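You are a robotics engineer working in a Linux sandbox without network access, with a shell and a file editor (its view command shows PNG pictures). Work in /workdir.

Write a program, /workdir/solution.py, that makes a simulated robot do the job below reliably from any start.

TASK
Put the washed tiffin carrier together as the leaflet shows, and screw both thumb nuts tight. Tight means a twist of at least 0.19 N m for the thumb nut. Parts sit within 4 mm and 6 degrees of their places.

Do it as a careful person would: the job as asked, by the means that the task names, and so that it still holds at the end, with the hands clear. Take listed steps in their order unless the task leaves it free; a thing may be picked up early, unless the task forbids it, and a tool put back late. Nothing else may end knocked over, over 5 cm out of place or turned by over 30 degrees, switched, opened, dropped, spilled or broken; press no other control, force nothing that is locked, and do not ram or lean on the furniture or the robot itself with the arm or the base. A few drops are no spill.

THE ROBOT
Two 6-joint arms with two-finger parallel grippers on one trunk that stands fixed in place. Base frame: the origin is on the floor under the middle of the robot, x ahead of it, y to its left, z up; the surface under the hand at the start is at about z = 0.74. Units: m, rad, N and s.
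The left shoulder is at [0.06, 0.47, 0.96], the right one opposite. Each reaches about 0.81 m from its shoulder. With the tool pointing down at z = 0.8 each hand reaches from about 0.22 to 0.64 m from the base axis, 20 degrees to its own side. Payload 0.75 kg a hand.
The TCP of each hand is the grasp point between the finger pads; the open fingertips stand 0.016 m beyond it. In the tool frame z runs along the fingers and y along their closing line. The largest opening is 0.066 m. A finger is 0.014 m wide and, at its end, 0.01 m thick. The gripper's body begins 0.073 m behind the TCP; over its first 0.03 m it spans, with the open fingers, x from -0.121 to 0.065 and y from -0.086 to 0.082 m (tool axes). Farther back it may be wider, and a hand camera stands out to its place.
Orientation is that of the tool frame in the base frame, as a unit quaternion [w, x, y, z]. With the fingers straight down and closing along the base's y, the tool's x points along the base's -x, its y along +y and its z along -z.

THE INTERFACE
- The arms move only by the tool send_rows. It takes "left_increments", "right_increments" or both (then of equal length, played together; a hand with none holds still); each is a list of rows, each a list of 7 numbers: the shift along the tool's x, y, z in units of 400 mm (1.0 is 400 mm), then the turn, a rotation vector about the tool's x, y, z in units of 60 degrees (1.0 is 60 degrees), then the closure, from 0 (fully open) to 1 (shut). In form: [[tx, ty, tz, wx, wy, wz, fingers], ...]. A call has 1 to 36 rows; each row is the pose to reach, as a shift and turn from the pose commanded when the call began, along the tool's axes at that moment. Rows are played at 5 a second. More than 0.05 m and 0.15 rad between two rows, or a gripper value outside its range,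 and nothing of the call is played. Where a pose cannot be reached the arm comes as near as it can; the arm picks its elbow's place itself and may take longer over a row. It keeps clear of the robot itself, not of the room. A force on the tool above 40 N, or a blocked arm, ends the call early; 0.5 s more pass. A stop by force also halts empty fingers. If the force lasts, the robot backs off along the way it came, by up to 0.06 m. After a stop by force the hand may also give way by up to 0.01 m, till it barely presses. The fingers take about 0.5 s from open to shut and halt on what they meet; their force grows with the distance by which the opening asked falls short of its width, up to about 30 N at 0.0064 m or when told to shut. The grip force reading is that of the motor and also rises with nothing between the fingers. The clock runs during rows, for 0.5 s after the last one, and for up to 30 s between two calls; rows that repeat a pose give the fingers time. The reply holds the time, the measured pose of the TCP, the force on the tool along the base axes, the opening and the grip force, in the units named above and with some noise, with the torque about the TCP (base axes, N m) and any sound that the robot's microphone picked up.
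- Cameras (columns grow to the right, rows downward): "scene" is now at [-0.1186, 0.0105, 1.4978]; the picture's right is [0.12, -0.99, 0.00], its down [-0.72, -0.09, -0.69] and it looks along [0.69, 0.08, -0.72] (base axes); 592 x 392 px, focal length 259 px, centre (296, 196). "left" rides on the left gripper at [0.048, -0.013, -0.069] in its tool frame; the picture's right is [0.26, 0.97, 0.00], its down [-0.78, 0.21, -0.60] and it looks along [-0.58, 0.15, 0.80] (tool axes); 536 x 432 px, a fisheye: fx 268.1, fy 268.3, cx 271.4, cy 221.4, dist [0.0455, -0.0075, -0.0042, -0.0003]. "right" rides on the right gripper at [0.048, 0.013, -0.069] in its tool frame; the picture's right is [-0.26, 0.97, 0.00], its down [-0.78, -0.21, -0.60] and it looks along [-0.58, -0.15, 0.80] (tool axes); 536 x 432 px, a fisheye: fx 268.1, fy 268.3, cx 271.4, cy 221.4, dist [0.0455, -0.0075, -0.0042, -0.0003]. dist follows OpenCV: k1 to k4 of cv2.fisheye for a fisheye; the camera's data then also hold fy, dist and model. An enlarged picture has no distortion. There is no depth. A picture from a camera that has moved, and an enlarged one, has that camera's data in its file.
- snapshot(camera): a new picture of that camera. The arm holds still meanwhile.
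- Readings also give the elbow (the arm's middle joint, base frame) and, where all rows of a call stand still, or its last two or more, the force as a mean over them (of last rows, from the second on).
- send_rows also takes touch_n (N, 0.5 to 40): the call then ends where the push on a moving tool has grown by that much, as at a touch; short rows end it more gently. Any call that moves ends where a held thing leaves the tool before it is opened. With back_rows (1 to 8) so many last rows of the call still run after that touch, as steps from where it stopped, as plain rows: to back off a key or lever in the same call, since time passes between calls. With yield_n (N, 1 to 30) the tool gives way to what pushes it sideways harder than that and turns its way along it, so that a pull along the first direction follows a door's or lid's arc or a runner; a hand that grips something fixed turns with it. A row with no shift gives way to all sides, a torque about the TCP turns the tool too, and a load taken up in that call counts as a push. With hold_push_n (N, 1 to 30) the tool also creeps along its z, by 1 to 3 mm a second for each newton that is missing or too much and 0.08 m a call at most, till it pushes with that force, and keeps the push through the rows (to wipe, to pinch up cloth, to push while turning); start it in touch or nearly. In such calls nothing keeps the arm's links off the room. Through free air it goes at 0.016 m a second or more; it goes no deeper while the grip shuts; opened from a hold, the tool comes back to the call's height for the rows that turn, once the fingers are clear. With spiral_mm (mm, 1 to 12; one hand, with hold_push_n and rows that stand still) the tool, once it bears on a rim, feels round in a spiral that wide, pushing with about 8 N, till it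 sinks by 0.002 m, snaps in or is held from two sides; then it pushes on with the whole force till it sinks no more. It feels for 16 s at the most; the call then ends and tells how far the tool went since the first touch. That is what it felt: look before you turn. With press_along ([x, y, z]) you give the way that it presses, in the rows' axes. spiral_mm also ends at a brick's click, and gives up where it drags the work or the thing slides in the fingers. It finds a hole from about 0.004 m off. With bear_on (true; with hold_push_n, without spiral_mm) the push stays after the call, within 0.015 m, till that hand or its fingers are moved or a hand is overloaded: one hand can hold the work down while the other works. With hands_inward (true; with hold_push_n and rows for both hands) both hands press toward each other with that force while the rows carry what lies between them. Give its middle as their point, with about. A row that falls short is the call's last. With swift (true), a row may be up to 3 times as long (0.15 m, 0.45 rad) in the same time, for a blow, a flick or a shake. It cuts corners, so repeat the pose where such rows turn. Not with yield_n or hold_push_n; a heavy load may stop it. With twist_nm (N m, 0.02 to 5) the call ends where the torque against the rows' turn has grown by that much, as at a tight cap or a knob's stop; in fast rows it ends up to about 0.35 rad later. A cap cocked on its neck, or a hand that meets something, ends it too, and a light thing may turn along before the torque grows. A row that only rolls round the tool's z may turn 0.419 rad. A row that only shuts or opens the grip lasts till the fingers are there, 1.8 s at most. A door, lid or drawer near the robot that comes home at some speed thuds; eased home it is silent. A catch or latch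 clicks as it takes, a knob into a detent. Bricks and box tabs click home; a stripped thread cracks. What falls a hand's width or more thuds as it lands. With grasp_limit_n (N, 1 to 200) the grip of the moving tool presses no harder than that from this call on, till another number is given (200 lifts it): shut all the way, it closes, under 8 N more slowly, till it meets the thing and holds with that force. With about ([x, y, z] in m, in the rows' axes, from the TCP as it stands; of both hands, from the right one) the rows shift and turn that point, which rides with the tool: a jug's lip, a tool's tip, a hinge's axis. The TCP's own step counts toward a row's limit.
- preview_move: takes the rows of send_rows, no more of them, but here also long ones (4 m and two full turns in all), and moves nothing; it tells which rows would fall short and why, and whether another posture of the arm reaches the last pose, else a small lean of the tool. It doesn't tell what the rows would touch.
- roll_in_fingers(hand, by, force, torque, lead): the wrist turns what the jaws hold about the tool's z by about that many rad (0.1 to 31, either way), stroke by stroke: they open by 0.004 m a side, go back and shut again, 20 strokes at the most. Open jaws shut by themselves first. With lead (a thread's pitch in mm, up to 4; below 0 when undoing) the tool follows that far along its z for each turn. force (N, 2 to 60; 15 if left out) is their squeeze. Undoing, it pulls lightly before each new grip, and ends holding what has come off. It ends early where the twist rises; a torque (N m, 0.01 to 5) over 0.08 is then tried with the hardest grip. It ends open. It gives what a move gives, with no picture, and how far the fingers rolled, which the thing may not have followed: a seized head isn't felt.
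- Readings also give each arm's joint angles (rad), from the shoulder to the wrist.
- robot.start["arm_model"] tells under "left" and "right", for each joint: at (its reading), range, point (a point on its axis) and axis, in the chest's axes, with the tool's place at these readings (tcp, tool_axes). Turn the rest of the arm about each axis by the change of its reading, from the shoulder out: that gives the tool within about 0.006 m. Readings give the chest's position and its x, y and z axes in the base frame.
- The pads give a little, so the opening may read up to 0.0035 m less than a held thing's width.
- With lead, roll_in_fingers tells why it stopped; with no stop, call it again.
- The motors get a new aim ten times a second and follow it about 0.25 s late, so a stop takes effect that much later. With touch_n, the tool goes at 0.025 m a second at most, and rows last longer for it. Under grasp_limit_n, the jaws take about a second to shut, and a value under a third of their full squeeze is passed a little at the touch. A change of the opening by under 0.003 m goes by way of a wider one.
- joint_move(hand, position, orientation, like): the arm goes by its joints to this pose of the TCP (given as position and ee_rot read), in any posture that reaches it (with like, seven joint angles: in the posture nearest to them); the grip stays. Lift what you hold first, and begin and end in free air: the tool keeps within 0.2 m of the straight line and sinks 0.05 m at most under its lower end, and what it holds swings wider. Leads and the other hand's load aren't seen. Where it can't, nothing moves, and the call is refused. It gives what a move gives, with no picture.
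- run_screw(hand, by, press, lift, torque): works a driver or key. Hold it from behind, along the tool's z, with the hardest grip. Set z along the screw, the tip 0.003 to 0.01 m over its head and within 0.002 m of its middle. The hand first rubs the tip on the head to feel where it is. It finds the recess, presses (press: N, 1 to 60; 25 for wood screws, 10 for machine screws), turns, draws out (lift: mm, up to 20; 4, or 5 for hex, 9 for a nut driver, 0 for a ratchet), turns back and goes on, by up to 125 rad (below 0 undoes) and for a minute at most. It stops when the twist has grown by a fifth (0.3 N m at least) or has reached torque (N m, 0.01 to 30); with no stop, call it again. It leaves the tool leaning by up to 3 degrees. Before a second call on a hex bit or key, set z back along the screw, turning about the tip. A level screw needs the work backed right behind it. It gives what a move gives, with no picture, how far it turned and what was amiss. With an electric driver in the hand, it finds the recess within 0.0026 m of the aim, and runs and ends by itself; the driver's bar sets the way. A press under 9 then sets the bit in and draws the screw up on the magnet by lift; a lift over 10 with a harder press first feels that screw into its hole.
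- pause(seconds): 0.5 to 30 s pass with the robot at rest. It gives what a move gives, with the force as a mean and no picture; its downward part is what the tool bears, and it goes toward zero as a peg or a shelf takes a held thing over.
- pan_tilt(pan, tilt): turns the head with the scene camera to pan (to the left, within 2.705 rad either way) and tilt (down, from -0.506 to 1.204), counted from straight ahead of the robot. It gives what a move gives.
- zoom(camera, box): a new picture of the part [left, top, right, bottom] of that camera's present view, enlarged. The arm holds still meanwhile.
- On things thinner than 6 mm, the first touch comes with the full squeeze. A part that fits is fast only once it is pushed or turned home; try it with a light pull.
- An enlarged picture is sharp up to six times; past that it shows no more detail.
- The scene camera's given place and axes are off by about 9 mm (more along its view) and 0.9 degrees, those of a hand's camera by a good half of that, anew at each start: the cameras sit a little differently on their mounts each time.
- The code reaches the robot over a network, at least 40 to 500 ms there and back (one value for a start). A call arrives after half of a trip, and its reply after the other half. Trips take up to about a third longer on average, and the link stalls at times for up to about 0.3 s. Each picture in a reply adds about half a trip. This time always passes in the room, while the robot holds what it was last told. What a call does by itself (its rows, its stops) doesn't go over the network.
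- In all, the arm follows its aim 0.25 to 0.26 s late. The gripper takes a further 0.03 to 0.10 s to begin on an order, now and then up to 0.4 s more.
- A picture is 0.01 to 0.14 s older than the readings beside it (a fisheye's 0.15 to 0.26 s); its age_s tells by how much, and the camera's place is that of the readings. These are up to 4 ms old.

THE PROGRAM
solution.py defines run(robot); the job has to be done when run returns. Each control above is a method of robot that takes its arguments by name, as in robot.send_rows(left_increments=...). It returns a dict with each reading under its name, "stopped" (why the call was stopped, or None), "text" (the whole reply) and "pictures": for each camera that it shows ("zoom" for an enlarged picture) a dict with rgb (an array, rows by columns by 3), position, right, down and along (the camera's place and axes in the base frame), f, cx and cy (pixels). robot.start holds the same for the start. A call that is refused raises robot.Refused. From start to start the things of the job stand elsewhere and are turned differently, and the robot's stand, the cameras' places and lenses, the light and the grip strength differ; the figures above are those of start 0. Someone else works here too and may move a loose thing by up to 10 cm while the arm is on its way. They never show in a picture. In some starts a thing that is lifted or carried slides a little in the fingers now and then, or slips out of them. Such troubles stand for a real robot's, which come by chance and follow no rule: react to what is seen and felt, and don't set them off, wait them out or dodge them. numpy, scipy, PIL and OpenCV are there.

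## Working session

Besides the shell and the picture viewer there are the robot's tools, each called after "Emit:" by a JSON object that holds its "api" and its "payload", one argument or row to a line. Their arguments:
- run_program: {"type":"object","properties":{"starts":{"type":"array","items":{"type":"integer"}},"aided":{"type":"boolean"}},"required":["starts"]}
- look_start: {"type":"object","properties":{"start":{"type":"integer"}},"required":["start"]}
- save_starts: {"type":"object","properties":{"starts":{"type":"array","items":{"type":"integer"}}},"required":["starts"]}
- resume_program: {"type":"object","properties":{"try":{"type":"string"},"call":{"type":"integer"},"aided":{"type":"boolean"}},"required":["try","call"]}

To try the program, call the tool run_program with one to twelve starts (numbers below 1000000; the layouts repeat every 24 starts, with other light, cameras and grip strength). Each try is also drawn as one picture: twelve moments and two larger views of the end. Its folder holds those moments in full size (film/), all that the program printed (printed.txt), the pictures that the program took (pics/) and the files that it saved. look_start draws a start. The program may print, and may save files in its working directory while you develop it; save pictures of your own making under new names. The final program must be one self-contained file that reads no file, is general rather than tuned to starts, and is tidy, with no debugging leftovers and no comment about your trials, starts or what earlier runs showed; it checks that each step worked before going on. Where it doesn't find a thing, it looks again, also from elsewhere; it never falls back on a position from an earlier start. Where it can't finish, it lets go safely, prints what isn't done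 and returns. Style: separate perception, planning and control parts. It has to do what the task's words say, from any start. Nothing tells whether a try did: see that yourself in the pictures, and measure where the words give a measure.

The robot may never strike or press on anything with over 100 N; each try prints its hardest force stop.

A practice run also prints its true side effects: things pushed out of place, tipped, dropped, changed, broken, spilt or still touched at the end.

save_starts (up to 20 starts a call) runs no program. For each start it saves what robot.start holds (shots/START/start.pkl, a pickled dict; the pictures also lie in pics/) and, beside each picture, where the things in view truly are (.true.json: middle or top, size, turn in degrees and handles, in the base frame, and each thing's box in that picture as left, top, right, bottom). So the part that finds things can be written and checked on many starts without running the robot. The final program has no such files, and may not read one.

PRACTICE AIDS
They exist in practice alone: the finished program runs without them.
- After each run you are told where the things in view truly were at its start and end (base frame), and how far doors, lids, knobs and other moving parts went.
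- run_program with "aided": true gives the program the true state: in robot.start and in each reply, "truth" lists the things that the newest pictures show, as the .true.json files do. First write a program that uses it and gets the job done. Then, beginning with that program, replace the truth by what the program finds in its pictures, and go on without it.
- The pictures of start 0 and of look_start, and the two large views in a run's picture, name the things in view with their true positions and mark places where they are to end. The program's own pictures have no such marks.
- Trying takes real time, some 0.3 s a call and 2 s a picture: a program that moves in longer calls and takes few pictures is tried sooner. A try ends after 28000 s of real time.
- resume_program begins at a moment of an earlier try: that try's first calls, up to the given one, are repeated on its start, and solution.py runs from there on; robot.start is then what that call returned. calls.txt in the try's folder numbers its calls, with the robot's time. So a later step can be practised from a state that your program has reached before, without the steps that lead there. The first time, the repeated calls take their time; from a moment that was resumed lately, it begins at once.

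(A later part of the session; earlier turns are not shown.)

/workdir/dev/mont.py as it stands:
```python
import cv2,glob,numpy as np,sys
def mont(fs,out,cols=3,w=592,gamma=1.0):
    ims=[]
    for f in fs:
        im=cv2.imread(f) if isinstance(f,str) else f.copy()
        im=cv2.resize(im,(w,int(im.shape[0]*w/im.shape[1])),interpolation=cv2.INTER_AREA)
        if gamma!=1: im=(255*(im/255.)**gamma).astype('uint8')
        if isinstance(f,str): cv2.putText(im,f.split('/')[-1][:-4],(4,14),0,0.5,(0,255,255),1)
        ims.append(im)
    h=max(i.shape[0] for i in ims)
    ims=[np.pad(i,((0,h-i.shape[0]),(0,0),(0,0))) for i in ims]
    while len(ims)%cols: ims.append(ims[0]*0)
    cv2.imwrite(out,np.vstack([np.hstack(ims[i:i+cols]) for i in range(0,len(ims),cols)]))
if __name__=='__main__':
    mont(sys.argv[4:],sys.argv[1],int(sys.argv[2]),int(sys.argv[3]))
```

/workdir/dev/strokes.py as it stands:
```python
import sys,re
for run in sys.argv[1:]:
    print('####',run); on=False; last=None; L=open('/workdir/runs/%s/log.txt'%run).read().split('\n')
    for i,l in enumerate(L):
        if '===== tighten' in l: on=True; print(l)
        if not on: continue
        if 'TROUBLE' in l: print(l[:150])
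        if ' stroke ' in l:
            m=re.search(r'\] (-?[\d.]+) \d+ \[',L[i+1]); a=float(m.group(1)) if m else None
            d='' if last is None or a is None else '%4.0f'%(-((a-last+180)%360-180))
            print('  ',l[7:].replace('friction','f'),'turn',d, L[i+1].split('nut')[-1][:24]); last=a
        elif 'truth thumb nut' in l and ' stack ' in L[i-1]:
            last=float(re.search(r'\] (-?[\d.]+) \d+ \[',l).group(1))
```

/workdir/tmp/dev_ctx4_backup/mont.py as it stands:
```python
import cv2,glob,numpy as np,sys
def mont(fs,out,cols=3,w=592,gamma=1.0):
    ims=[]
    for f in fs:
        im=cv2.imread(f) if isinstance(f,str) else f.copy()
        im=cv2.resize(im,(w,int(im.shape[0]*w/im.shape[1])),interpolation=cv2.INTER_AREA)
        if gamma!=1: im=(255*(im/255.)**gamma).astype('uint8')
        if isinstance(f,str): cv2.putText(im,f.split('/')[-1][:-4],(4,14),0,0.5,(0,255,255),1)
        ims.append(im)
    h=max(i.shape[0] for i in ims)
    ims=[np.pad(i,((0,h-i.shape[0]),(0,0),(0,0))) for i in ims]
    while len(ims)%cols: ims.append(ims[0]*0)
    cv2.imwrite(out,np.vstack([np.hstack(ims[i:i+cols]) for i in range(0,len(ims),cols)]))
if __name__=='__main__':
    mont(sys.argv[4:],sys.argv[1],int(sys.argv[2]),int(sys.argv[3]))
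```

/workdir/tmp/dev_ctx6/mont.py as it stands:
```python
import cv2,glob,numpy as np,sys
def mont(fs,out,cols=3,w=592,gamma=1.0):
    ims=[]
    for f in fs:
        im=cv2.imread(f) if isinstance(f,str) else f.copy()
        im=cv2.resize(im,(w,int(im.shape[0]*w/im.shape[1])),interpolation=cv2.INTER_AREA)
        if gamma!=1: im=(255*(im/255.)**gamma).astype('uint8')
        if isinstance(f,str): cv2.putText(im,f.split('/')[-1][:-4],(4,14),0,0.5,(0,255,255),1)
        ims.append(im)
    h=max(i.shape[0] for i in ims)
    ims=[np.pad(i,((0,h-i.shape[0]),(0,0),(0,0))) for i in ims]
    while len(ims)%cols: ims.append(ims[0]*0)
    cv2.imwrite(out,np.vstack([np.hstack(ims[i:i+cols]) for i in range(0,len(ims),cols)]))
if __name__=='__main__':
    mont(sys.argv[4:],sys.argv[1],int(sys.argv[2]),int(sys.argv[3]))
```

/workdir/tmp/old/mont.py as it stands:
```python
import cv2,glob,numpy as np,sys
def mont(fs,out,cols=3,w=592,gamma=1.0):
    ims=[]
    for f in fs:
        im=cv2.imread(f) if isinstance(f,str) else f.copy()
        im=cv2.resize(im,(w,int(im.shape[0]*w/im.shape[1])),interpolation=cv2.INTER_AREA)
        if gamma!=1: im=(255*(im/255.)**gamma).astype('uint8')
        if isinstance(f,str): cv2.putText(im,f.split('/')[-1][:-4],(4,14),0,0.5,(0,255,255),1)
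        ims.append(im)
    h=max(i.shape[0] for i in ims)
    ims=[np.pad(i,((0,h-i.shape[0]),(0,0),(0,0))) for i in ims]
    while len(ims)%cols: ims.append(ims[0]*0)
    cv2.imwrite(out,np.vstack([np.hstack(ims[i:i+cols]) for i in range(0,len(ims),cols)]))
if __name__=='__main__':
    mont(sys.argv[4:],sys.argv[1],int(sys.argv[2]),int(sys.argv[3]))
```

```bash
cd /workdir/runs; python ../dev/strokes.py 031_start25 | cut -c1-120
```

```text
#### 031_start25
 844.2 #416 ===== tighten
   #441 stroke 0 of 7 f 0.06 [0.01 0.04 0.06] turn   50  [0.386, -0.089, 0.928] 
   #444 stroke 1 of 7 f 0.06 [0.05 0.03 0.02] turn   52  [0.385, -0.089, 0.928] 
   #447 stroke 2 of 7 f 0.06 [0.05 0.02 0.02] turn   51  [0.386, -0.089, 0.928] 
   #450 stroke 3 of 7 f 0.06 [0.01 0.05 0.02] turn   51  [0.385, -0.089, 0.928] 
   #453 stroke 4 of 7 f 0.06 [0.06 0.03 0.05] turn   53  [0.385, -0.089, 0.928] 
   #456 stroke 5 of 7 f 0.06 [0.02 0.03 0.04] turn   51  [0.385, -0.089, 0.928] 
   #459 stroke 6 of 7 f 0.06 [0.04 0.06 0.02] turn   51  [0.386, -0.089, 0.927] 
   #469 stroke 0 of 7 f 0.06 [0.02 0.06 0.01] turn   51  [0.385, -0.089, 0.927] 
   #472 stroke 1 of 7 f 0.06 [0.07 0.03 0.04] turn   51  [0.385, -0.089, 0.927] 
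   #475 stroke 2 of 7 f 0.06 [ 0.03  0.02 -0.  ] turn   51  [0.385, -0.089, 0.927] 
   #478 stroke 3 of 7 f 0.06 [0.05 0.08 0.03] turn   51  [0.385, -0.089, 0.927] 
   #481 stroke 4 of 7 f 0.06 [0.07 0.05 0.08] turn   51  [0.385, -0.089, 0.927] 
   #484 stroke 5 of 7 f 0.06 [0.04 0.07 0.06] turn   50  [0.385, -0.089, 0.927] 
   #487 stroke 6 of 7 f 0.06 [0.09 0.07 0.03] turn   50  [0.385, -0.089, 0.927] 
   #498 stroke 0 of 7 f 0.07 [0.08 0.04 0.07] turn   52  [0.385, -0.089, 0.927] 
   #501 stroke 1 of 7 f 0.07 [0.05 0.07 0.09] turn   51  [0.385, -0.089, 0.926] 
   #504 stroke 2 of 7 f 0.07 [0.06 0.03 0.19] turn   29  [0.385, -0.089, 0.926] 
   #507 stroke 3 of 7 f 0.07 [0.29 0.13 0.27] turn    1  [0.384, -0.089, 0.926] 
   #510 stroke 4 of 7 f 0.07 [0.24 0.13 0.24] turn   -0  [0.384, -0.089, 0.926] 
1000.7 #519 ===== tighten
   #544 stroke 0 of 7 f 0.05 [0.23 0.14 0.14] turn    3  [0.394, 0.058, 0.929] 5
   #547 stroke 1 of 7 f 0.05 [ 0.21  0.17 -0.05] turn    3  [0.397, 0.059, 0.929] 5
   #550 stroke 2 of 7 f 0.05 [ 0.21  0.06 -0.08] turn   -0  [0.397, 0.059, 0.929] 5
1058.3 #559 TROUBLE the nut did not come tight on the handle
1071.6 #564 ===== tighten
1113.1 #589 TROUBLE the left arm was stopped: stopped in row 2 (left hand): the held thing left the tool; the commanded 
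1133.0 #599 ===== tighten
   #624 stroke 0 of 7 f 0.08 [0.01 0.03 0.25] turn    1  [0.39, 0.053, 0.929] 53
   #627 stroke 1 of 7 f 0.08 [0.12 0.11 0.14] turn    1  [0.391, 0.053, 0.929] 5
   #630 stroke 2 of 7 f 0.08 [0.03 0.05 0.12] turn    1  [0.389, 0.053, 0.929] 5
   #633 stroke 3 of 7 f 0.08 [-0.03  0.06  0.09] turn    1  [0.39, 0.053, 0.929] 50
   #636 stroke 4 of 7 f 0.08 [-0.07  0.17  0.09] turn    2  [0.394, 0.053, 0.929] 4
   #639 stroke 5 of 7 f 0.08 [-0.03  0.14  0.1 ] turn   -1  [0.393, 0.052, 0.929] 4
   #642 stroke 6 of 7 f 0.08 [-0.11  0.17  0.1 ] turn   -1  [0.39, 0.051, 0.929] 50
1215.5 #651 TROUBLE the nut did not come tight on the handle
1228.7 #656 ===== tighten
   #680 stroke 0 of 8 f 0.06 [0.13 0.25 0.22] turn   -0  [0.389, 0.049, 0.929] 5
   #683 stroke 1 of 8 f 0.06 [0.05 0.24 0.18] turn    2  [0.39, 0.049, 0.929] 49
   #686 stroke 2 of 8 f 0.06 [0.12 0.22 0.13] turn    3  [0.391, 0.05, 0.929] 46
1288.9 #695 TROUBLE the nut did not come tight on the handle
1302.3 #700 ===== tighten
   #725 stroke 0 of 8 f 0.06 [0.06 0.21 0.04] turn   -0  [0.388, 0.048, 0.929] 5
   #728 stroke 1 of 8 f 0.06 [0.05 0.25 0.05] turn    3  [0.389, 0.048, 0.929] 4
   #731 stroke 2 of 8 f 0.06 [0.11 0.18 0.13] turn    4  [0.389, 0.048, 0.929] 4
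1363.6 #740 TROUBLE the nut did not come tight on the handle
```

```bash
cd /workdir/runs/031_start25; awk '/===== nut/{f=1} f' log.txt | grep -v -e picture -e ' obs ' -e stroke | cut -c1-130 | grep -e 'truth thumb' -e 'at nut' -e ===== -e TROUBLE -e 'nut z' | awk '!s[$0]++' | sed -n '1,110p'; ls ov | tail -60 | tr '\n' ' '
```

```text
 432.6 #242 ===== nut
 449.0 #248    truth thumb nut [0.289, 0.312, 0.748] -170.0 0 [0.74, 0.757]
 457.4 #253    truth thumb nut [0.289, 0.312, 0.789] -169.0 0 [0.78, 0.797]
 490.2 #275    truth thumb nut [0.386, 0.06, 0.933] -16.0 0 [0.925, 0.942]
 498.1 #282 stack [0.81 0.8 ] nut z 174.4
 498.1 #282    truth thumb nut [0.386, 0.06, 0.933] -16.0 0 [0.925, 0.942]
 503.2 #287 stack [0.73 0.8 ] nut z 174.4
 503.2 #287    truth thumb nut [0.386, 0.06, 0.933] -16.0 0 [0.925, 0.942]
 503.2 #287 at nut   -1.1    1.2   -1.0 |  0.21   0.27   0.12
 527.6 #295 stack [0.73 0.79] nut z 173.0
 527.6 #295    truth thumb nut [0.385, 0.062, 0.932] 3.0 0 [0.924, 0.941]
 527.6 #295 at nut    0.3   -1.6   -2.6 |  0.43   0.38  -0.97
 554.5 #303 stack [0.74 0.78] nut z 172.0
 554.5 #303    truth thumb nut [0.384, 0.065, 0.931] 11.0 0 [0.923, 0.94]
 554.5 #303 at nut    0.1   -2.8   -0.2 | -0.01  -0.15  -1.10
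 583.2 #312 stack [0.74 0.78] nut z 171.0
 583.2 #312    truth thumb nut [0.384, 0.066, 0.93] 27.0 0 [0.922, 0.939]
 583.2 #312 at nut   -0.4   -1.1   -0.6 |  0.26   0.19  -0.26
 606.4 #319 stack [0.69 0.79] nut z 170.1
 606.4 #319    truth thumb nut [0.384, 0.067, 0.929] 46.0 0 [0.921, 0.938]
 606.4 #319 at nut    0.2   -2.6    0.5 | -0.04  -0.11  -0.53
 636.5 #329 stack [0.79 0.79] nut z 169.4
 636.5 #329    truth thumb nut [0.384, 0.069, 0.929] 60.0 0 [0.92, 0.937]
 636.5 #329 ===== nut
 654.0 #335    truth thumb nut [0.426, -0.186, 0.758] -25.0 0 [0.75, 0.767]
 661.8 #340    truth thumb nut [0.425, -0.186, 0.798] -24.0 0 [0.79, 0.807]
 698.9 #363    truth thumb nut [0.385, -0.079, 0.933] 97.0 0 [0.925, 0.942]
 706.6 #370 stack [0.8  0.79] nut z 174.7
 706.6 #370    truth thumb nut [0.385, -0.079, 0.933] 97.0 0 [0.925, 0.942]
 711.5 #375 stack [0.74 0.78] nut z 174.6
 711.5 #375    truth thumb nut [0.385, -0.079, 0.933] 97.0 0 [0.925, 0.942]
 711.5 #375 at nut    0.1   -0.9    0.9 | -0.32   0.03   0.14
 736.9 #382 stack [0.73 0.77] nut z 173.4
 736.9 #382    truth thumb nut [0.385, -0.081, 0.932] 108.0 0 [0.924, 0.941]
 736.9 #382 at nut    0.0    2.5   -0.1 |  0.07  -0.11  -0.40
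 761.0 #390 stack [0.71 0.76] nut z 172.7
 761.0 #390    truth thumb nut [0.386, -0.084, 0.931] 123.0 0 [0.923, 0.94]
 761.0 #390 at nut   -0.0    2.7    0.1 |  0.03   0.10  -0.19
 787.8 #398 stack [0.74 0.76] nut z 171.7
 787.8 #398    truth thumb nut [0.385, -0.086, 0.93] 131.0 0 [0.922, 0.939]
 787.8 #398 at nut    0.5    1.9    0.5 |  0.01   0.01   1.10
 814.4 #406 stack [0.74 0.77] nut z 170.7
 814.4 #406    truth thumb nut [0.386, -0.088, 0.929] 145.0 0 [0.921, 0.938]
 814.4 #406 at nut   -0.3    1.6    0.7 |  0.06   0.60   0.25
 844.2 #416 stack [0.8  0.78] nut z 169.9
 844.2 #416    truth thumb nut [0.385, -0.089, 0.928] 158.0 0 [0.92, 0.937]
 844.2 #416 ===== tighten
 855.9 #421 stack [0.77 0.79] nut z 169.8
 855.9 #421    truth thumb nut [0.392, 0.059, 0.929] 56.0 0 [0.92, 0.937]
 859.8 #424 stack [0.78 0.77] nut z 170.0
 859.8 #424    truth thumb nut [0.392, 0.059, 0.929] 56.0 0 [0.92, 0.937]
 859.8 #424 at nut    1.1    1.2   -1.7 |  0.13  -0.16  -0.50
 867.9 #430 stack [0.76 0.83] nut z 169.0
 867.9 #430    truth thumb nut [0.385, -0.089, 0.928] 158.0 0 [0.92, 0.937]
 871.9 #433 stack [0.72 0.78] nut z 169.0
 871.9 #433    truth thumb nut [0.385, -0.089, 0.928] 158.0 0 [0.92, 0.937]
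 871.9 #433 at nut    0.5    1.6    0.3 |  0.18  -0.11  -0.19
 884.1 #441    truth thumb nut [0.386, -0.089, 0.928] 108.0 0 [0.92, 0.937]
 889.3 #444    truth thumb nut [0.385, -0.089, 0.928] 56.0 0 [0.92, 0.937]
 894.3 #447    truth thumb nut [0.386, -0.089, 0.928] 5.0 0 [0.92, 0.937]
 899.3 #450    truth thumb nut [0.385, -0.089, 0.928] -46.0 0 [0.919, 0.936]
 904.4 #453    truth thumb nut [0.385, -0.089, 0.928] -99.0 0 [0.919, 0.936]
 909.9 #456    truth thumb nut [0.385, -0.089, 0.928] -150.0 0 [0.919, 0.936]
 914.7 #459    truth thumb nut [0.386, -0.089, 0.927] 159.0 0 [0.919, 0.936]
 916.5 #462 stack [0.71 0.78] nut z 168.3
 916.5 #462    truth thumb nut [0.385, -0.089, 0.927] 159.0 0 [0.919, 0.936]
 916.5 #462 at nut    0.2    0.4    1.2 |  0.01  -0.18  -0.27
 927.0 #469    truth thumb nut [0.385, -0.089, 0.927] 108.0 0 [0.919, 0.936]
 932.2 #472    truth thumb nut [0.385, -0.089, 0.927] 57.0 0 [0.919, 0.936]
 937.2 #475    truth thumb nut [0.385, -0.089, 0.927] 6.0 0 [0.919, 0.936]
 942.2 #478    truth thumb nut [0.385, -0.089, 0.927] -45.0 0 [0.918, 0.935]
 947.2 #481    truth thumb nut [0.385, -0.089, 0.927] -96.0 0 [0.918, 0.935]
 952.2 #484    truth thumb nut [0.385, -0.089, 0.927] -146.0 0 [0.918, 0.935]
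 957.3 #487    truth thumb nut [0.385, -0.089, 0.927] 164.0 0 [0.918, 0.935]
 958.9 #490 stack [0.67 0.78] nut z 167.0
 958.9 #490    truth thumb nut [0.385, -0.089, 0.926] 164.0 0 [0.918, 0.935]
 958.9 #490 at nut   -1.0    0.6    2.1 | -0.15   0.10   0.12
 971.1 #498    truth thumb nut [0.385, -0.089, 0.927] 112.0 0 [0.918, 0.935]
 976.2 #501    truth thumb nut [0.385, -0.089, 0.926] 61.0 0 [0.918, 0.935]
 981.2 #504    truth thumb nut [0.385, -0.089, 0.926] 32.0 0 [0.918, 0.935]
 986.0 #507    truth thumb nut [0.384, -0.089, 0.926] 31.0 0 [0.918, 0.935]
 991.0 #510    truth thumb nut [0.384, -0.089, 0.926] 31.0 0 [0.918, 0.935]
1000.7 #519 stack [0.77 0.75] nut z 167.6
1000.7 #519    truth thumb nut [0.384, -0.089, 0.927] 31.0 1 [0.918, 0.936]
1000.7 #519 ===== tighten
1010.0 #524 stack [0.8  0.79] nut z 168.1
1010.0 #524    truth thumb nut [0.384, -0.089, 0.927] 31.0 1 [0.918, 0.936]
1014.2 #527 stack [0.81 0.75] nut z 167.9
1014.2 #527    truth thumb nut [0.384, -0.089, 0.927] 31.0 1 [0.918, 0.936]
1014.2 #527 at nut    0.8    1.2    3.4 |  0.28  -0.40  -0.07
1022.5 #533 stack [0.72 0.83] nut z 169.6
1022.5 #533    truth thumb nut [0.393, 0.058, 0.929] 56.0 0 [0.92, 0.937]
1026.4 #536 stack [0.65 0.81] nut z 168.7
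1026.4 #536    truth thumb nut [0.393, 0.059, 0.929] 56.0 0 [0.92, 0.937]
1026.4 #536 at nut   -0.2    0.5   -2.8 |  0.16   0.03  -0.02
1038.6 #544    truth thumb nut [0.394, 0.058, 0.929] 53.0 0 [0.92, 0.937]
1043.8 #547    truth thumb nut [0.397, 0.059, 0.929] 50.0 0 [0.92, 0.937]
1048.9 #550    truth thumb nut [0.397, 0.059, 0.929] 50.0 0 [0.92, 0.937]
1058.3 #559 stack [0.77 0.72] nut z 169.4
1058.3 #559    truth thumb nut [0.396, 0.058, 0.929] 52.0 0 [0.92, 0.937]
1058.3 #559 TROUBLE the nut did not come tight on the handle
1071.6 #564 ===== tighten
1084.8 #569 stack [0.78 0.79] nut z 168.0
1084.8 #569    truth thumb nut [0.387, -0.09, 0.927] 34.0 1 [0.918, 0.936]
1089.0 #572 stack [0.8  0.76] nut z 168.4
1089.0 #572    truth thumb nut [0.387, -0.09, 0.927] 34.0 1 [0.918, 0.936]
1089.0 #572 at nut   -1.3    0.2    3.2 | -0.27   0.19   0.39
1097.1 #578 stack [0.73 0.82] nut z 169.7
1097.1 #578    truth thumb nut [0.396, 0.058, 0.929] 52.0 0 [0.92, 0.937]
1100.8 #581 stack [0.65 0.81] nut z 169.3
255_obs.jpg 256_obs.jpg 257_obs.jpg 258_obs.jpg 259_obs.jpg 260_obs.jpg 261_obs.jpg 262_obs.jpg 263_stack.jpg 264_survey.jpg 265_obs.jpg 266_obs.jpg 267_obs.jpg 268_obs.jpg 269_obs.jpg 270_obs.jpg 271_obs.jpg 272_obs.jpg 273_stack.jpg 274_survey.jpg 275_obs.jpg 276_obs.jpg 277_obs.jpg 278_obs.jpg 279_obs.jpg 280_obs.jpg 281_obs.jpg 282_obs.jpg 283_obs.jpg 284_obs.jpg 285_obs.jpg 286_obs.jpg 287_stack.jpg 288_survey.jpg 289_obs.jpg 290_obs.jpg 291_obs.jpg 292_obs.jpg 293_obs.jpg 294_obs.jpg 295_obs.jpg 296_obs.jpg 297_obs.jpg 298_obs.jpg 299_obs.jpg 300_obs.jpg 301_stack.jpg 302_survey.jpg 303_obs.jpg 304_obs.jpg 305_obs.jpg 306_obs.jpg 307_obs.jpg 308_obs.jpg 309_obs.jpg 310_obs.jpg 311_obs.jpg 312_obs.jpg 313_obs.jpg 314_obs.jpg 
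```

```bash
cd /workdir/runs/031_start25; ls; ls pics | wc -l; ls pics | tail -5; grep -n -e ' #53[3-6] ' -e ' #519 ' -e ' #559 ' log.txt | cut -c1-170; sed -n '515,560p' calls.txt | cut -c1-200
```

```text
calls.txt
film
film.png
log.txt
ov
pics
printed.txt
solution.py
state109.pkl
state146.pkl
state178.pkl
state210.pkl
state242.pkl
state329.pkl
state36.pkl
state416.pkl
state519.pkl
state564.pkl
state599.pkl
state656.pkl
state700.pkl
state73.pkl
states.pkl
tape.pkl
658
796_right.png
797_zoom.json
797_zoom.png
798_zoom.json
798_zoom.png
600:1000.7 #519    picture 247
601:1000.7 #519    picture 248
602:1000.7 #519    picture 249
603:1000.7 #519    picture 250
604:1000.7 #519 obs right surprise   -0.1   -0.1    0.2 |  0.20   0.05   0.13 fit 0.83 of 575 [0.77 0.75]
605:1000.7 #519 obs left surprise    0.0    0.0    0.7 |  0.00   0.11  -0.05 fit 0.71 of 1312 [0.77 0.75]
606:1000.7 #519 stack [0.77 0.75] nut z 167.6
607:1000.7 #519    truth thumb nut [0.384, -0.089, 0.927] 31.0 1 [0.918, 0.936]
608:1000.7 #519    truth carrier frame [0.389, -0.015, 0.841] -93.0 0 [0.75, 0.931]
609:1000.7 #519 ===== tighten
610:1000.7 #519 checkpoint 519 17:29:53 cpu 174
624:1022.5 #533    picture 255
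625:1022.5 #533    picture 256
626:1022.5 #533 obs left surprise   -0.6   -0.2   -0.1 |  0.03  -0.10   0.07 fit 0.70 of 604 [0.72 0.83]
627:1022.5 #533 stack [0.72 0.83] nut z 169.6
628:1022.5 #533    truth thumb nut [0.393, 0.058, 0.929] 56.0 0 [0.92, 0.937]
629:1022.5 #533    truth carrier frame [0.389, -0.015, 0.841] -93.0 0 [0.75, 0.931]
630:1026.4 #536    picture 257
631:1026.4 #536    picture 258
632:1026.4 #536 obs left surprise   -0.7   -0.0   -0.4 |  0.21   0.03   0.06 fit 0.66 of 682 [0.65 0.81]
633:1026.4 #536 stack [0.65 0.81] nut z 168.7
634:1026.4 #536    truth thumb nut [0.393, 0.059, 0.929] 56.0 0 [0.92, 0.937]
635:1026.4 #536    truth carrier frame [0.389, -0.015, 0.841] -93.0 0 [0.75, 0.931]
636:1026.4 #536 at nut   -0.2    0.5   -2.8 |  0.16   0.03  -0.02
643:1058.3 #559    picture 259
644:1058.3 #559    picture 260
645:1058.3 #559    picture 261
646:1058.3 #559    picture 262
647:1058.3 #559 obs left surprise    0.1   -0.1    0.6 | -0.00   0.14   0.18 fit 0.77 of 532 [0.77 0.72]
648:1058.3 #559 obs right surprise    0.5   -0.3    0.8 |  0.07   0.10  -0.11 fit 0.71 of 1302 [0.77 0.72]
649:1058.3 #559 stack [0.77 0.72] nut z 169.4
650:1058.3 #559    truth thumb nut [0.396, 0.058, 0.929] 52.0 0 [0.92, 0.937]
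651:1058.3 #559    truth carrier frame [0.392, -0.016, 0.841] -94.0 0 [0.75, 0.931]
652:1058.3 #559 TROUBLE the nut did not come tight on the handle
515 1000.7 s send_rows
516 1000.8 s snapshot
517 1000.9 s snapshot
518 1001.1 s zoom
519 1001.3 s zoom
520 1006.0 s send_rows
521 1007.2 s send_rows
522 1010.0 s send_rows
523 1010.1 s snapshot
524 1010.3 s zoom
525 1014.2 s send_rows
526 1014.3 s snapshot
527 1014.4 s zoom
528 1017.3 s send_rows
529 1019.5 s send_rows
530 1020.5 s send_rows
531 1022.5 s send_rows
532 1022.6 s snapshot
533 1022.8 s zoom
534 1026.4 s send_rows
535 1026.5 s snapshot
536 1026.7 s zoom
537 1029.4 s send_rows
538 1030.8 s send_rows
539 1031.8 s send_rows
540 1032.8 s send_rows
541 1033.8 s send_rows
542 1036.6 s send_rows
543 1037.6 s send_rows
544 1038.6 s send_rows
545 1041.8 s send_rows
546 1042.8 s send_rows
547 1043.8 s send_rows
548 1046.8 s send_rows
549 1047.8 s send_rows
550 1048.9 s send_rows
551 1050.5 s send_rows
552 1051.7 s send_rows
553 1054.5 s send_rows
554 1055.5 s send_rows
555 1058.3 s send_rows
556 1058.4 s snapshot
557 1058.6 s snapshot
558 1058.8 s zoom
559 1058.9 s zoom
560 1066.5 s send_rows
```

View /workdir/runs/031_start25/film.png

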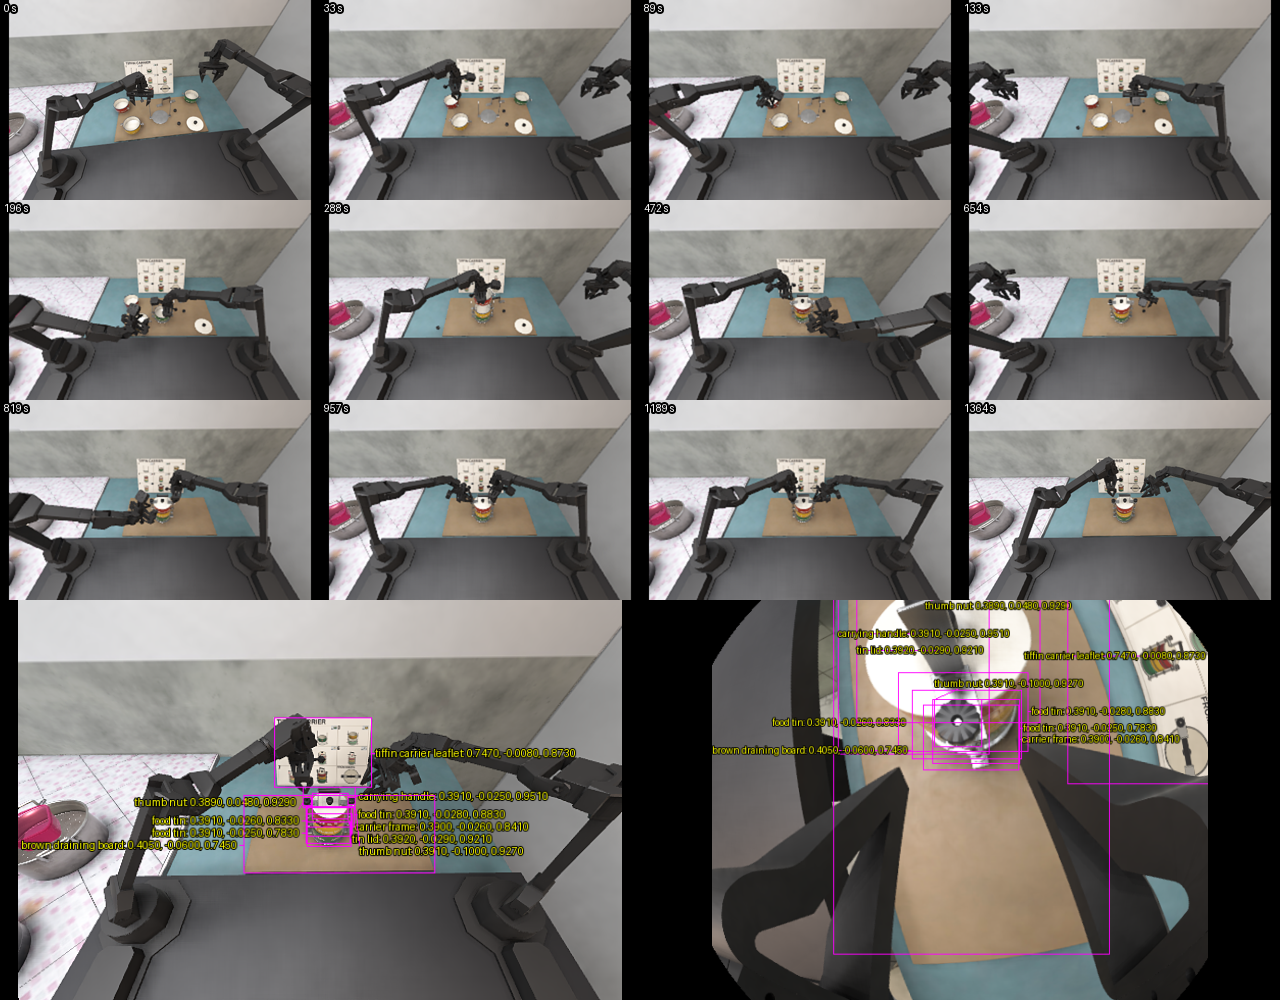

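```bash
cd /workdir/runs/031_start25; ls pics | grep png | awk -F_ '$1>=505 && $1<=600' | tr '\n' ' '; ls pics | grep png | tail -40 | tr '\n' ' '
```

```text
512_right.png 513_zoom.png 541_right.png 542_zoom.png 568_right.png 569_left.png 570_zoom.png 571_zoom.png 576_right.png 577_zoom.png 579_right.png 580_zoom.png 585_left.png 586_zoom.png 588_left.png 589_zoom.png 661_right.png 662_zoom.png 667_left.png 668_zoom.png 670_left.png 671_zoom.png 704_left.png 705_right.png 706_zoom.png 707_zoom.png 710_zoom.png 711_zoom.png 712_zoom.png 716_right.png 717_zoom.png 719_right.png 720_zoom.png 725_left.png 726_zoom.png 728_left.png 729_zoom.png 749_left.png 750_right.png 751_zoom.png 752_zoom.png 755_zoom.png 756_zoom.png 757_zoom.png 761_right.png 762_zoom.png 765_right.png 766_zoom.png 771_left.png 772_zoom.png 774_left.png 775_zoom.png 795_left.png 796_right.png 797_zoom.png 798_zoom.png 
```

```bash
cd /workdir/runs/031_start25; python ../../dev/mont.py /workdir/tmp/m.png 3 590 pics/570_zoom.png pics/571_zoom.png pics/586_zoom.png pics/712_zoom.png pics/797_zoom.png pics/798_zoom.png
```

```text
(no output)
```

View /workdir/tmp/m.png

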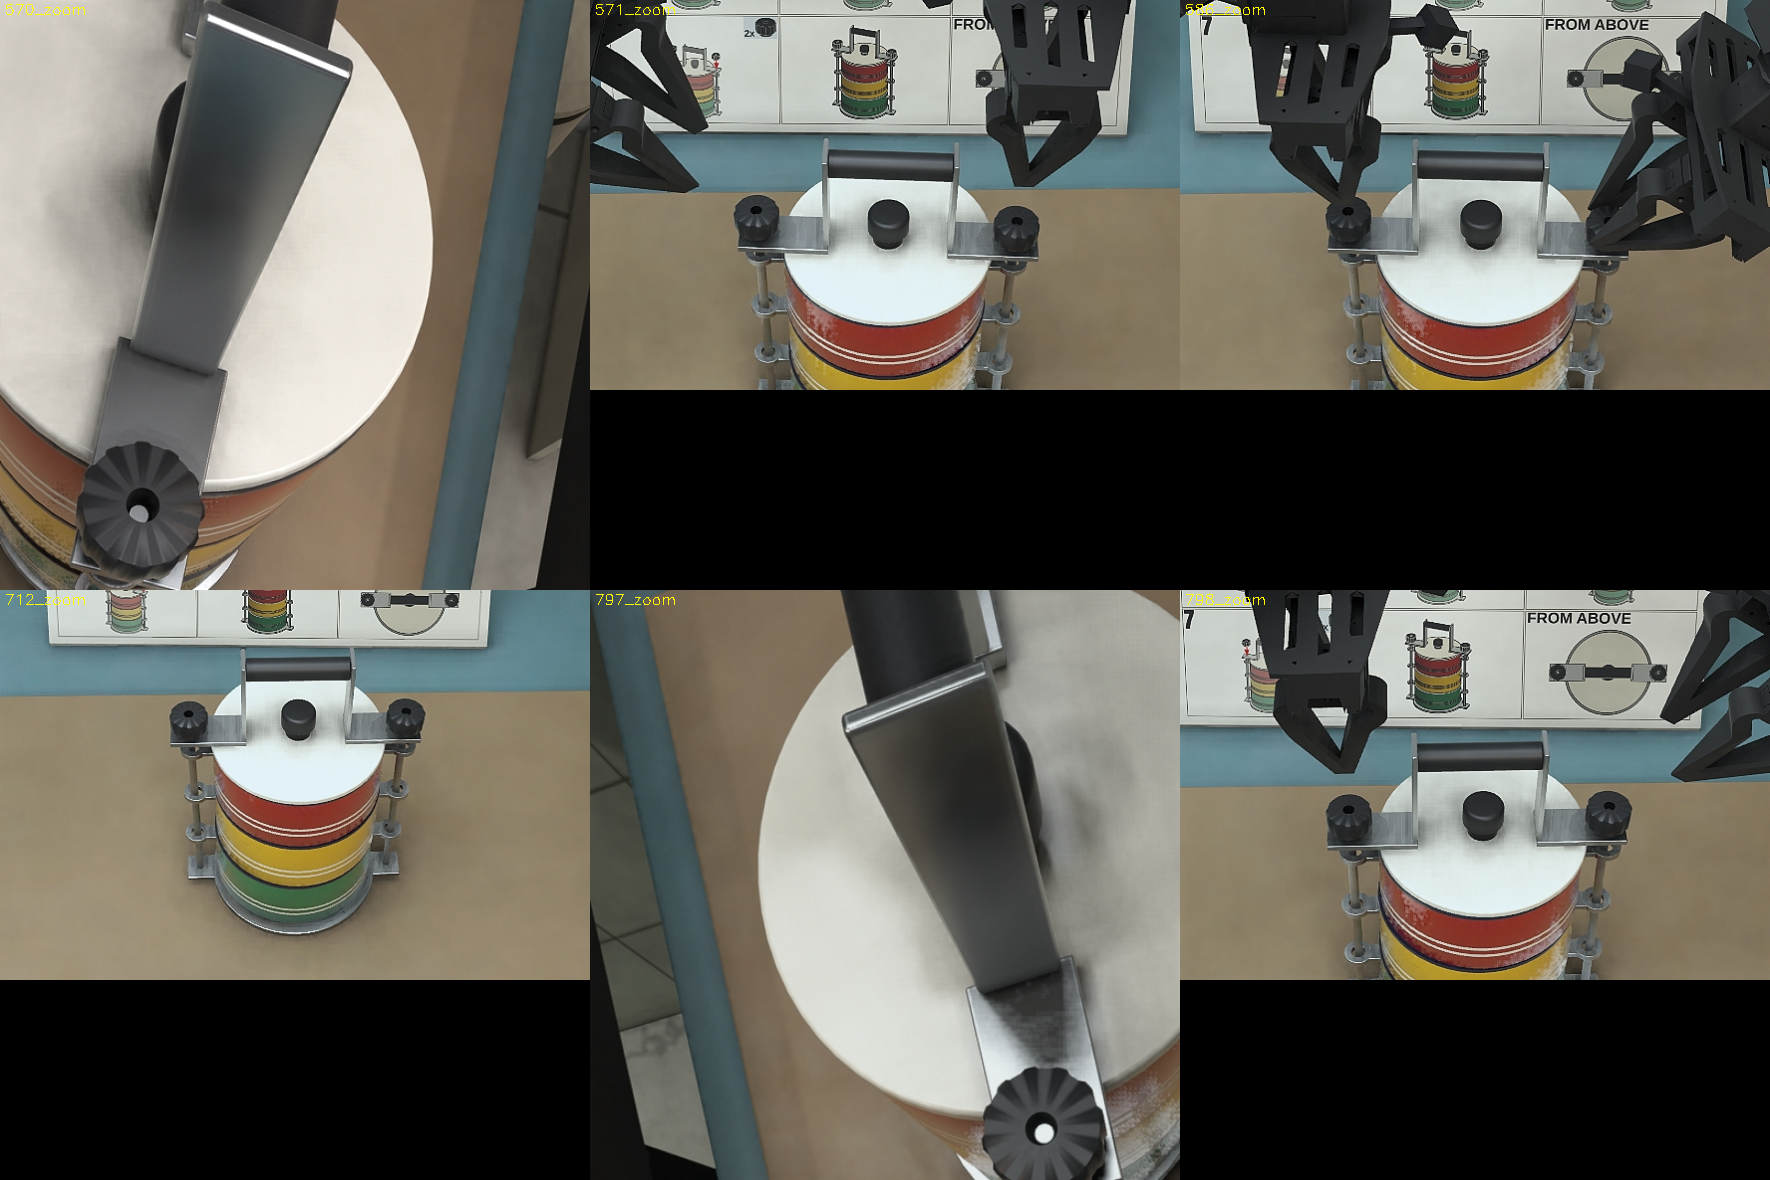

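```bash
cd /workdir/dev; cat devtools.py | head -80; cat st.py
```

```text
import os,cv2,numpy as np,time,pickle
from dbg import overlay,fmt
N=[0]; LINK=[None]; SHOW=[True]
def log(*a):
    L=LINK[0]; t=L.readings.get('time_s',0) if L else 0
    with open('log.txt','a') as f: print('%6.1f #%d'%(t,getattr(L,'calls',0)),*a,file=f)
def show(view,things,screens,tag):
    if not SHOW[0]: return
    N[0]+=1; os.makedirs('ov',exist_ok=True)
    cv2.imwrite(f'ov/{N[0]:03d}_{tag}.jpg',overlay(view,things,screens,s=2 if view.size[0]<700 else 1),[1,88]); log('   picture',N[0])
def truth(name,zmin=0,near=None):
    L=LINK[0]
    for t in L.readings.get('truth',[]) or []:
        if name in t['name'] and t['centre'][2]>zmin and (near is None or np.linalg.norm(near[:3,3]-t['centre'])<(0.12 if name=='frame' else 0.055)): log('   truth',t['name'],t['centre'],t.get('yaw'),t.get('tilt'),t.get('foot_top_z'))
TROUBLES=[0,5]
def troubled():
    TROUBLES[0]+=1
    if TROUBLES[0]>=TROUBLES[1]: raise End('too many troubles')
def state(job):
    S=job.scene
    return dict(parts=[{k:v for k,v in vars(p).items() if k not in('kind','shape')} for p in S.parts],order=[S.parts.index(t) for t in S.tins],board=S.board.pose,trunk=S.trunk.pose,leaflet=S.leaflet.pose,whole=job.eyes.whole,nuts=[S.parts.index(t) for t in S.nuts],
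        arms=[{k:(S.parts.index(v) if k=='held' and v else v) for k,v in vars(a).items() if k!='link'} for a in job.arms],calls=job.link.calls,readings={k:v for k,v in job.link.readings.items() if k in('arm_model','chest position','pictures')})
JOB=[None]
def dump(tag,**info):
    """Appends the state before a perception step to states.pkl."""
    job=JOB[0]
    if job is None or not SHOW[0]: return
    st=state(job); st['whole']=job.eyes.whole.camera.pose; st['readings']=None; S=job.scene
    ix=lambda v:[ix(x) for x in v] if isinstance(v,(list,tuple)) else S.parts.index(v) if any(v is p for p in S.parts) else job.arms.index(v) if any(v is a for a in job.arms) else v
    with open('states.pkl','ab') as f: pickle.dump((tag,job.link.calls,{k:ix(v) for k,v in info.items()},st),f)
def states(folder):
    with open(folder+'/states.pkl','rb') as f:
        while True:
            try: yield pickle.load(f)
            except EOFError: return
def checkpoint(job):
    job.eyes.whole._maps={}
    pickle.dump(state(job),open(f'state{job.link.calls}.pkl','wb')); log('checkpoint',job.link.calls,time.strftime('%H:%M:%S'),'cpu %.0f'%time.process_time())
def restore(job,st):
    S=job.scene; S.trunk.pose=st.get('trunk',S.trunk.pose); S.board.pose=st['board']; S.leaflet.pose=st['leaflet']; job.eyes.whole=st['whole']; job.eyes.whole.name='scene'; job.link.calls=st['calls']
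    for p,d in zip(S.parts,st['parts']): vars(p).update(d)
    S.tins=[S.parts[i] for i in st['order']]; S.nuts=[S.parts[i] for i in st['nuts']]
    for a,d in zip(job.arms,st['arms']):
        vars(a).update(d)
        if d['held'] is not None: a.held=S.parts[d['held']]
class Recorder:
    """Wraps the robot and writes every reply to tape.pkl."""
    def __init__(s,robot):
        s.robot=robot; s.Refused=robot.Refused; s.start=robot.start; s.f=open('tape.pkl','wb'); s.put('start',{},robot.start)
    def put(s,name,args,r):
        r=dict(r); r['pictures']={k:dict(p,rgb=cv2.imencode('.png',np.asarray(p['rgb']))[1]) for k,p in (r.get('pictures') or {}).items()}
        pickle.dump((name,args,r),s.f); s.f.flush()
    def __getattr__(s,name):
        def call(**a):
            r=getattr(s.robot,name)(**a); s.put(name,a,r); return r
        return call
def tape(folder):
    out=[]
    with open(folder+'/tape.pkl','rb') as f:
        while True:
            try: out.append(pickle.load(f))
            except EOFError: return out
def unpack(r): return dict(r,pictures={k:dict(p,rgb=cv2.imdecode(p['rgb'],1)) for k,p in r['pictures'].items()})
class End(BaseException): pass
class Replay:
    class Refused(Exception): pass
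    def __init__(s,folder,first=0,last=10**9):
        s.T=tape(folder); s.start=dict(unpack(s.T[0][2])); s.i=first; s.last=min(last,len(s.T)-1)
        for n,a,r in s.T[1:first+1]: s.start.update({k:v for k,v in r.items() if k!='pictures'})
    def __getattr__(s,name):
        def call(**a):
            s.i+=1
            if s.i>s.last: raise End('end of tape')
            n,_,r=s.T[s.i]
            if n!=name: raise End(f'tape has {n} at {s.i}, asked {name}')
            return unpack(r)
        return call
def resume(Job,robot,folder,call,first=None):
    st=pickle.load(open(f'/workdir/runs/{folder}/state{call}.pkl','rb')); R=Recorder(robot)
    now=dict(robot.start); R.start=dict(now,**{k:v for k,v in Replay('/workdir/runs/'+(first or folder)).start.items()})
import os; os.environ['OMP_NUM_THREADS']=os.environ['OPENBLAS_NUM_THREADS']='1'
import sys,time,pickle; from p9_job import *; from dbg import fmt,overlay
np.set_printoptions(linewidth=200,suppress=True,precision=3)
def at(run,call):
    """The job as it stood at a checkpoint, on the tape."""
    os.makedirs('/workdir/tmp/st',exist_ok=True); os.chdir('/workdir/tmp/st'); R=DEV.Replay('/workdir/runs/'+run); job=Job(R); DEV.JOB[0]=None
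    DEV.restore(job,pickle.load(open(f'/workdir/runs/{run}/state{call}.pkl','rb'))); seek(job,call); job.ready=True; return job
def seek(job,call):
    R=job.link.robot; R.i=job.link.calls=call
    for n,a,r in R.T[1:call+1]: job.link.readings.update({k:v for k,v in r.items() if k!='pictures'})
def why(job,part,place,lift=LIFT,top=6):
    S=job.scene; P=job.planner; g=grasps_for(part.kind); c=P._hold_costs((place@g.poses)[None],np.array([lift]))[:,0]+g.costs/2; ob=Obstacles(S,S.solids(part))
    print(part.name,place[:3,3].round(3),'axis',place[:3,2].round(2),'reachable',np.isfinite(c).sum(1))
    for a,arm in enumerate(job.arms):
        ks=np.argsort(c[a])[:np.isfinite(c[a]).sum()]
        cr=np.array([P._crowding(arm,ob,Node(place,part.shape),place@g.poses[k],g.openings[k],lift,False) for k in ks])
        print(' ',arm.name,'clear',np.isfinite(cr).sum(),[(int(k),round(float(c[a,k]),2),round(float(x),2),round(tilt_of(place@g.poses[k]@pose(rotation=DOWN))/DEG)) for k,x in zip(ks,cr) if np.isfinite(x)][:top])
        rows=[]
        for k,x in zip(ks,cr):
            if np.isinf(x):
                sol=arm.solids(arm.joints_for(np.array([place@g.poses[k],backed_off(place@g.poses[k])])),g.openings[k])
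                L=[(getattr(o,'name','furn'),round(min(clearance(n,o) for n in sol)*1000)) for o in S.solids(part)]; L=[l for l in L if l[1]<5]
                fl=round(min((apply(n.pose,n.shape.skin)[:,2]-S.level(apply(n.pose,n.shape.skin),0.002)).min() for n in sol)*1000)
                rows.append((-min([l[1] for l in L]+[fl]),int(k),round(tilt_of(place@g.poses[k]@pose(rotation=DOWN))/DEG),L,fl))
        for r in sorted(rows)[:3]: print('     ',r[1:])
```

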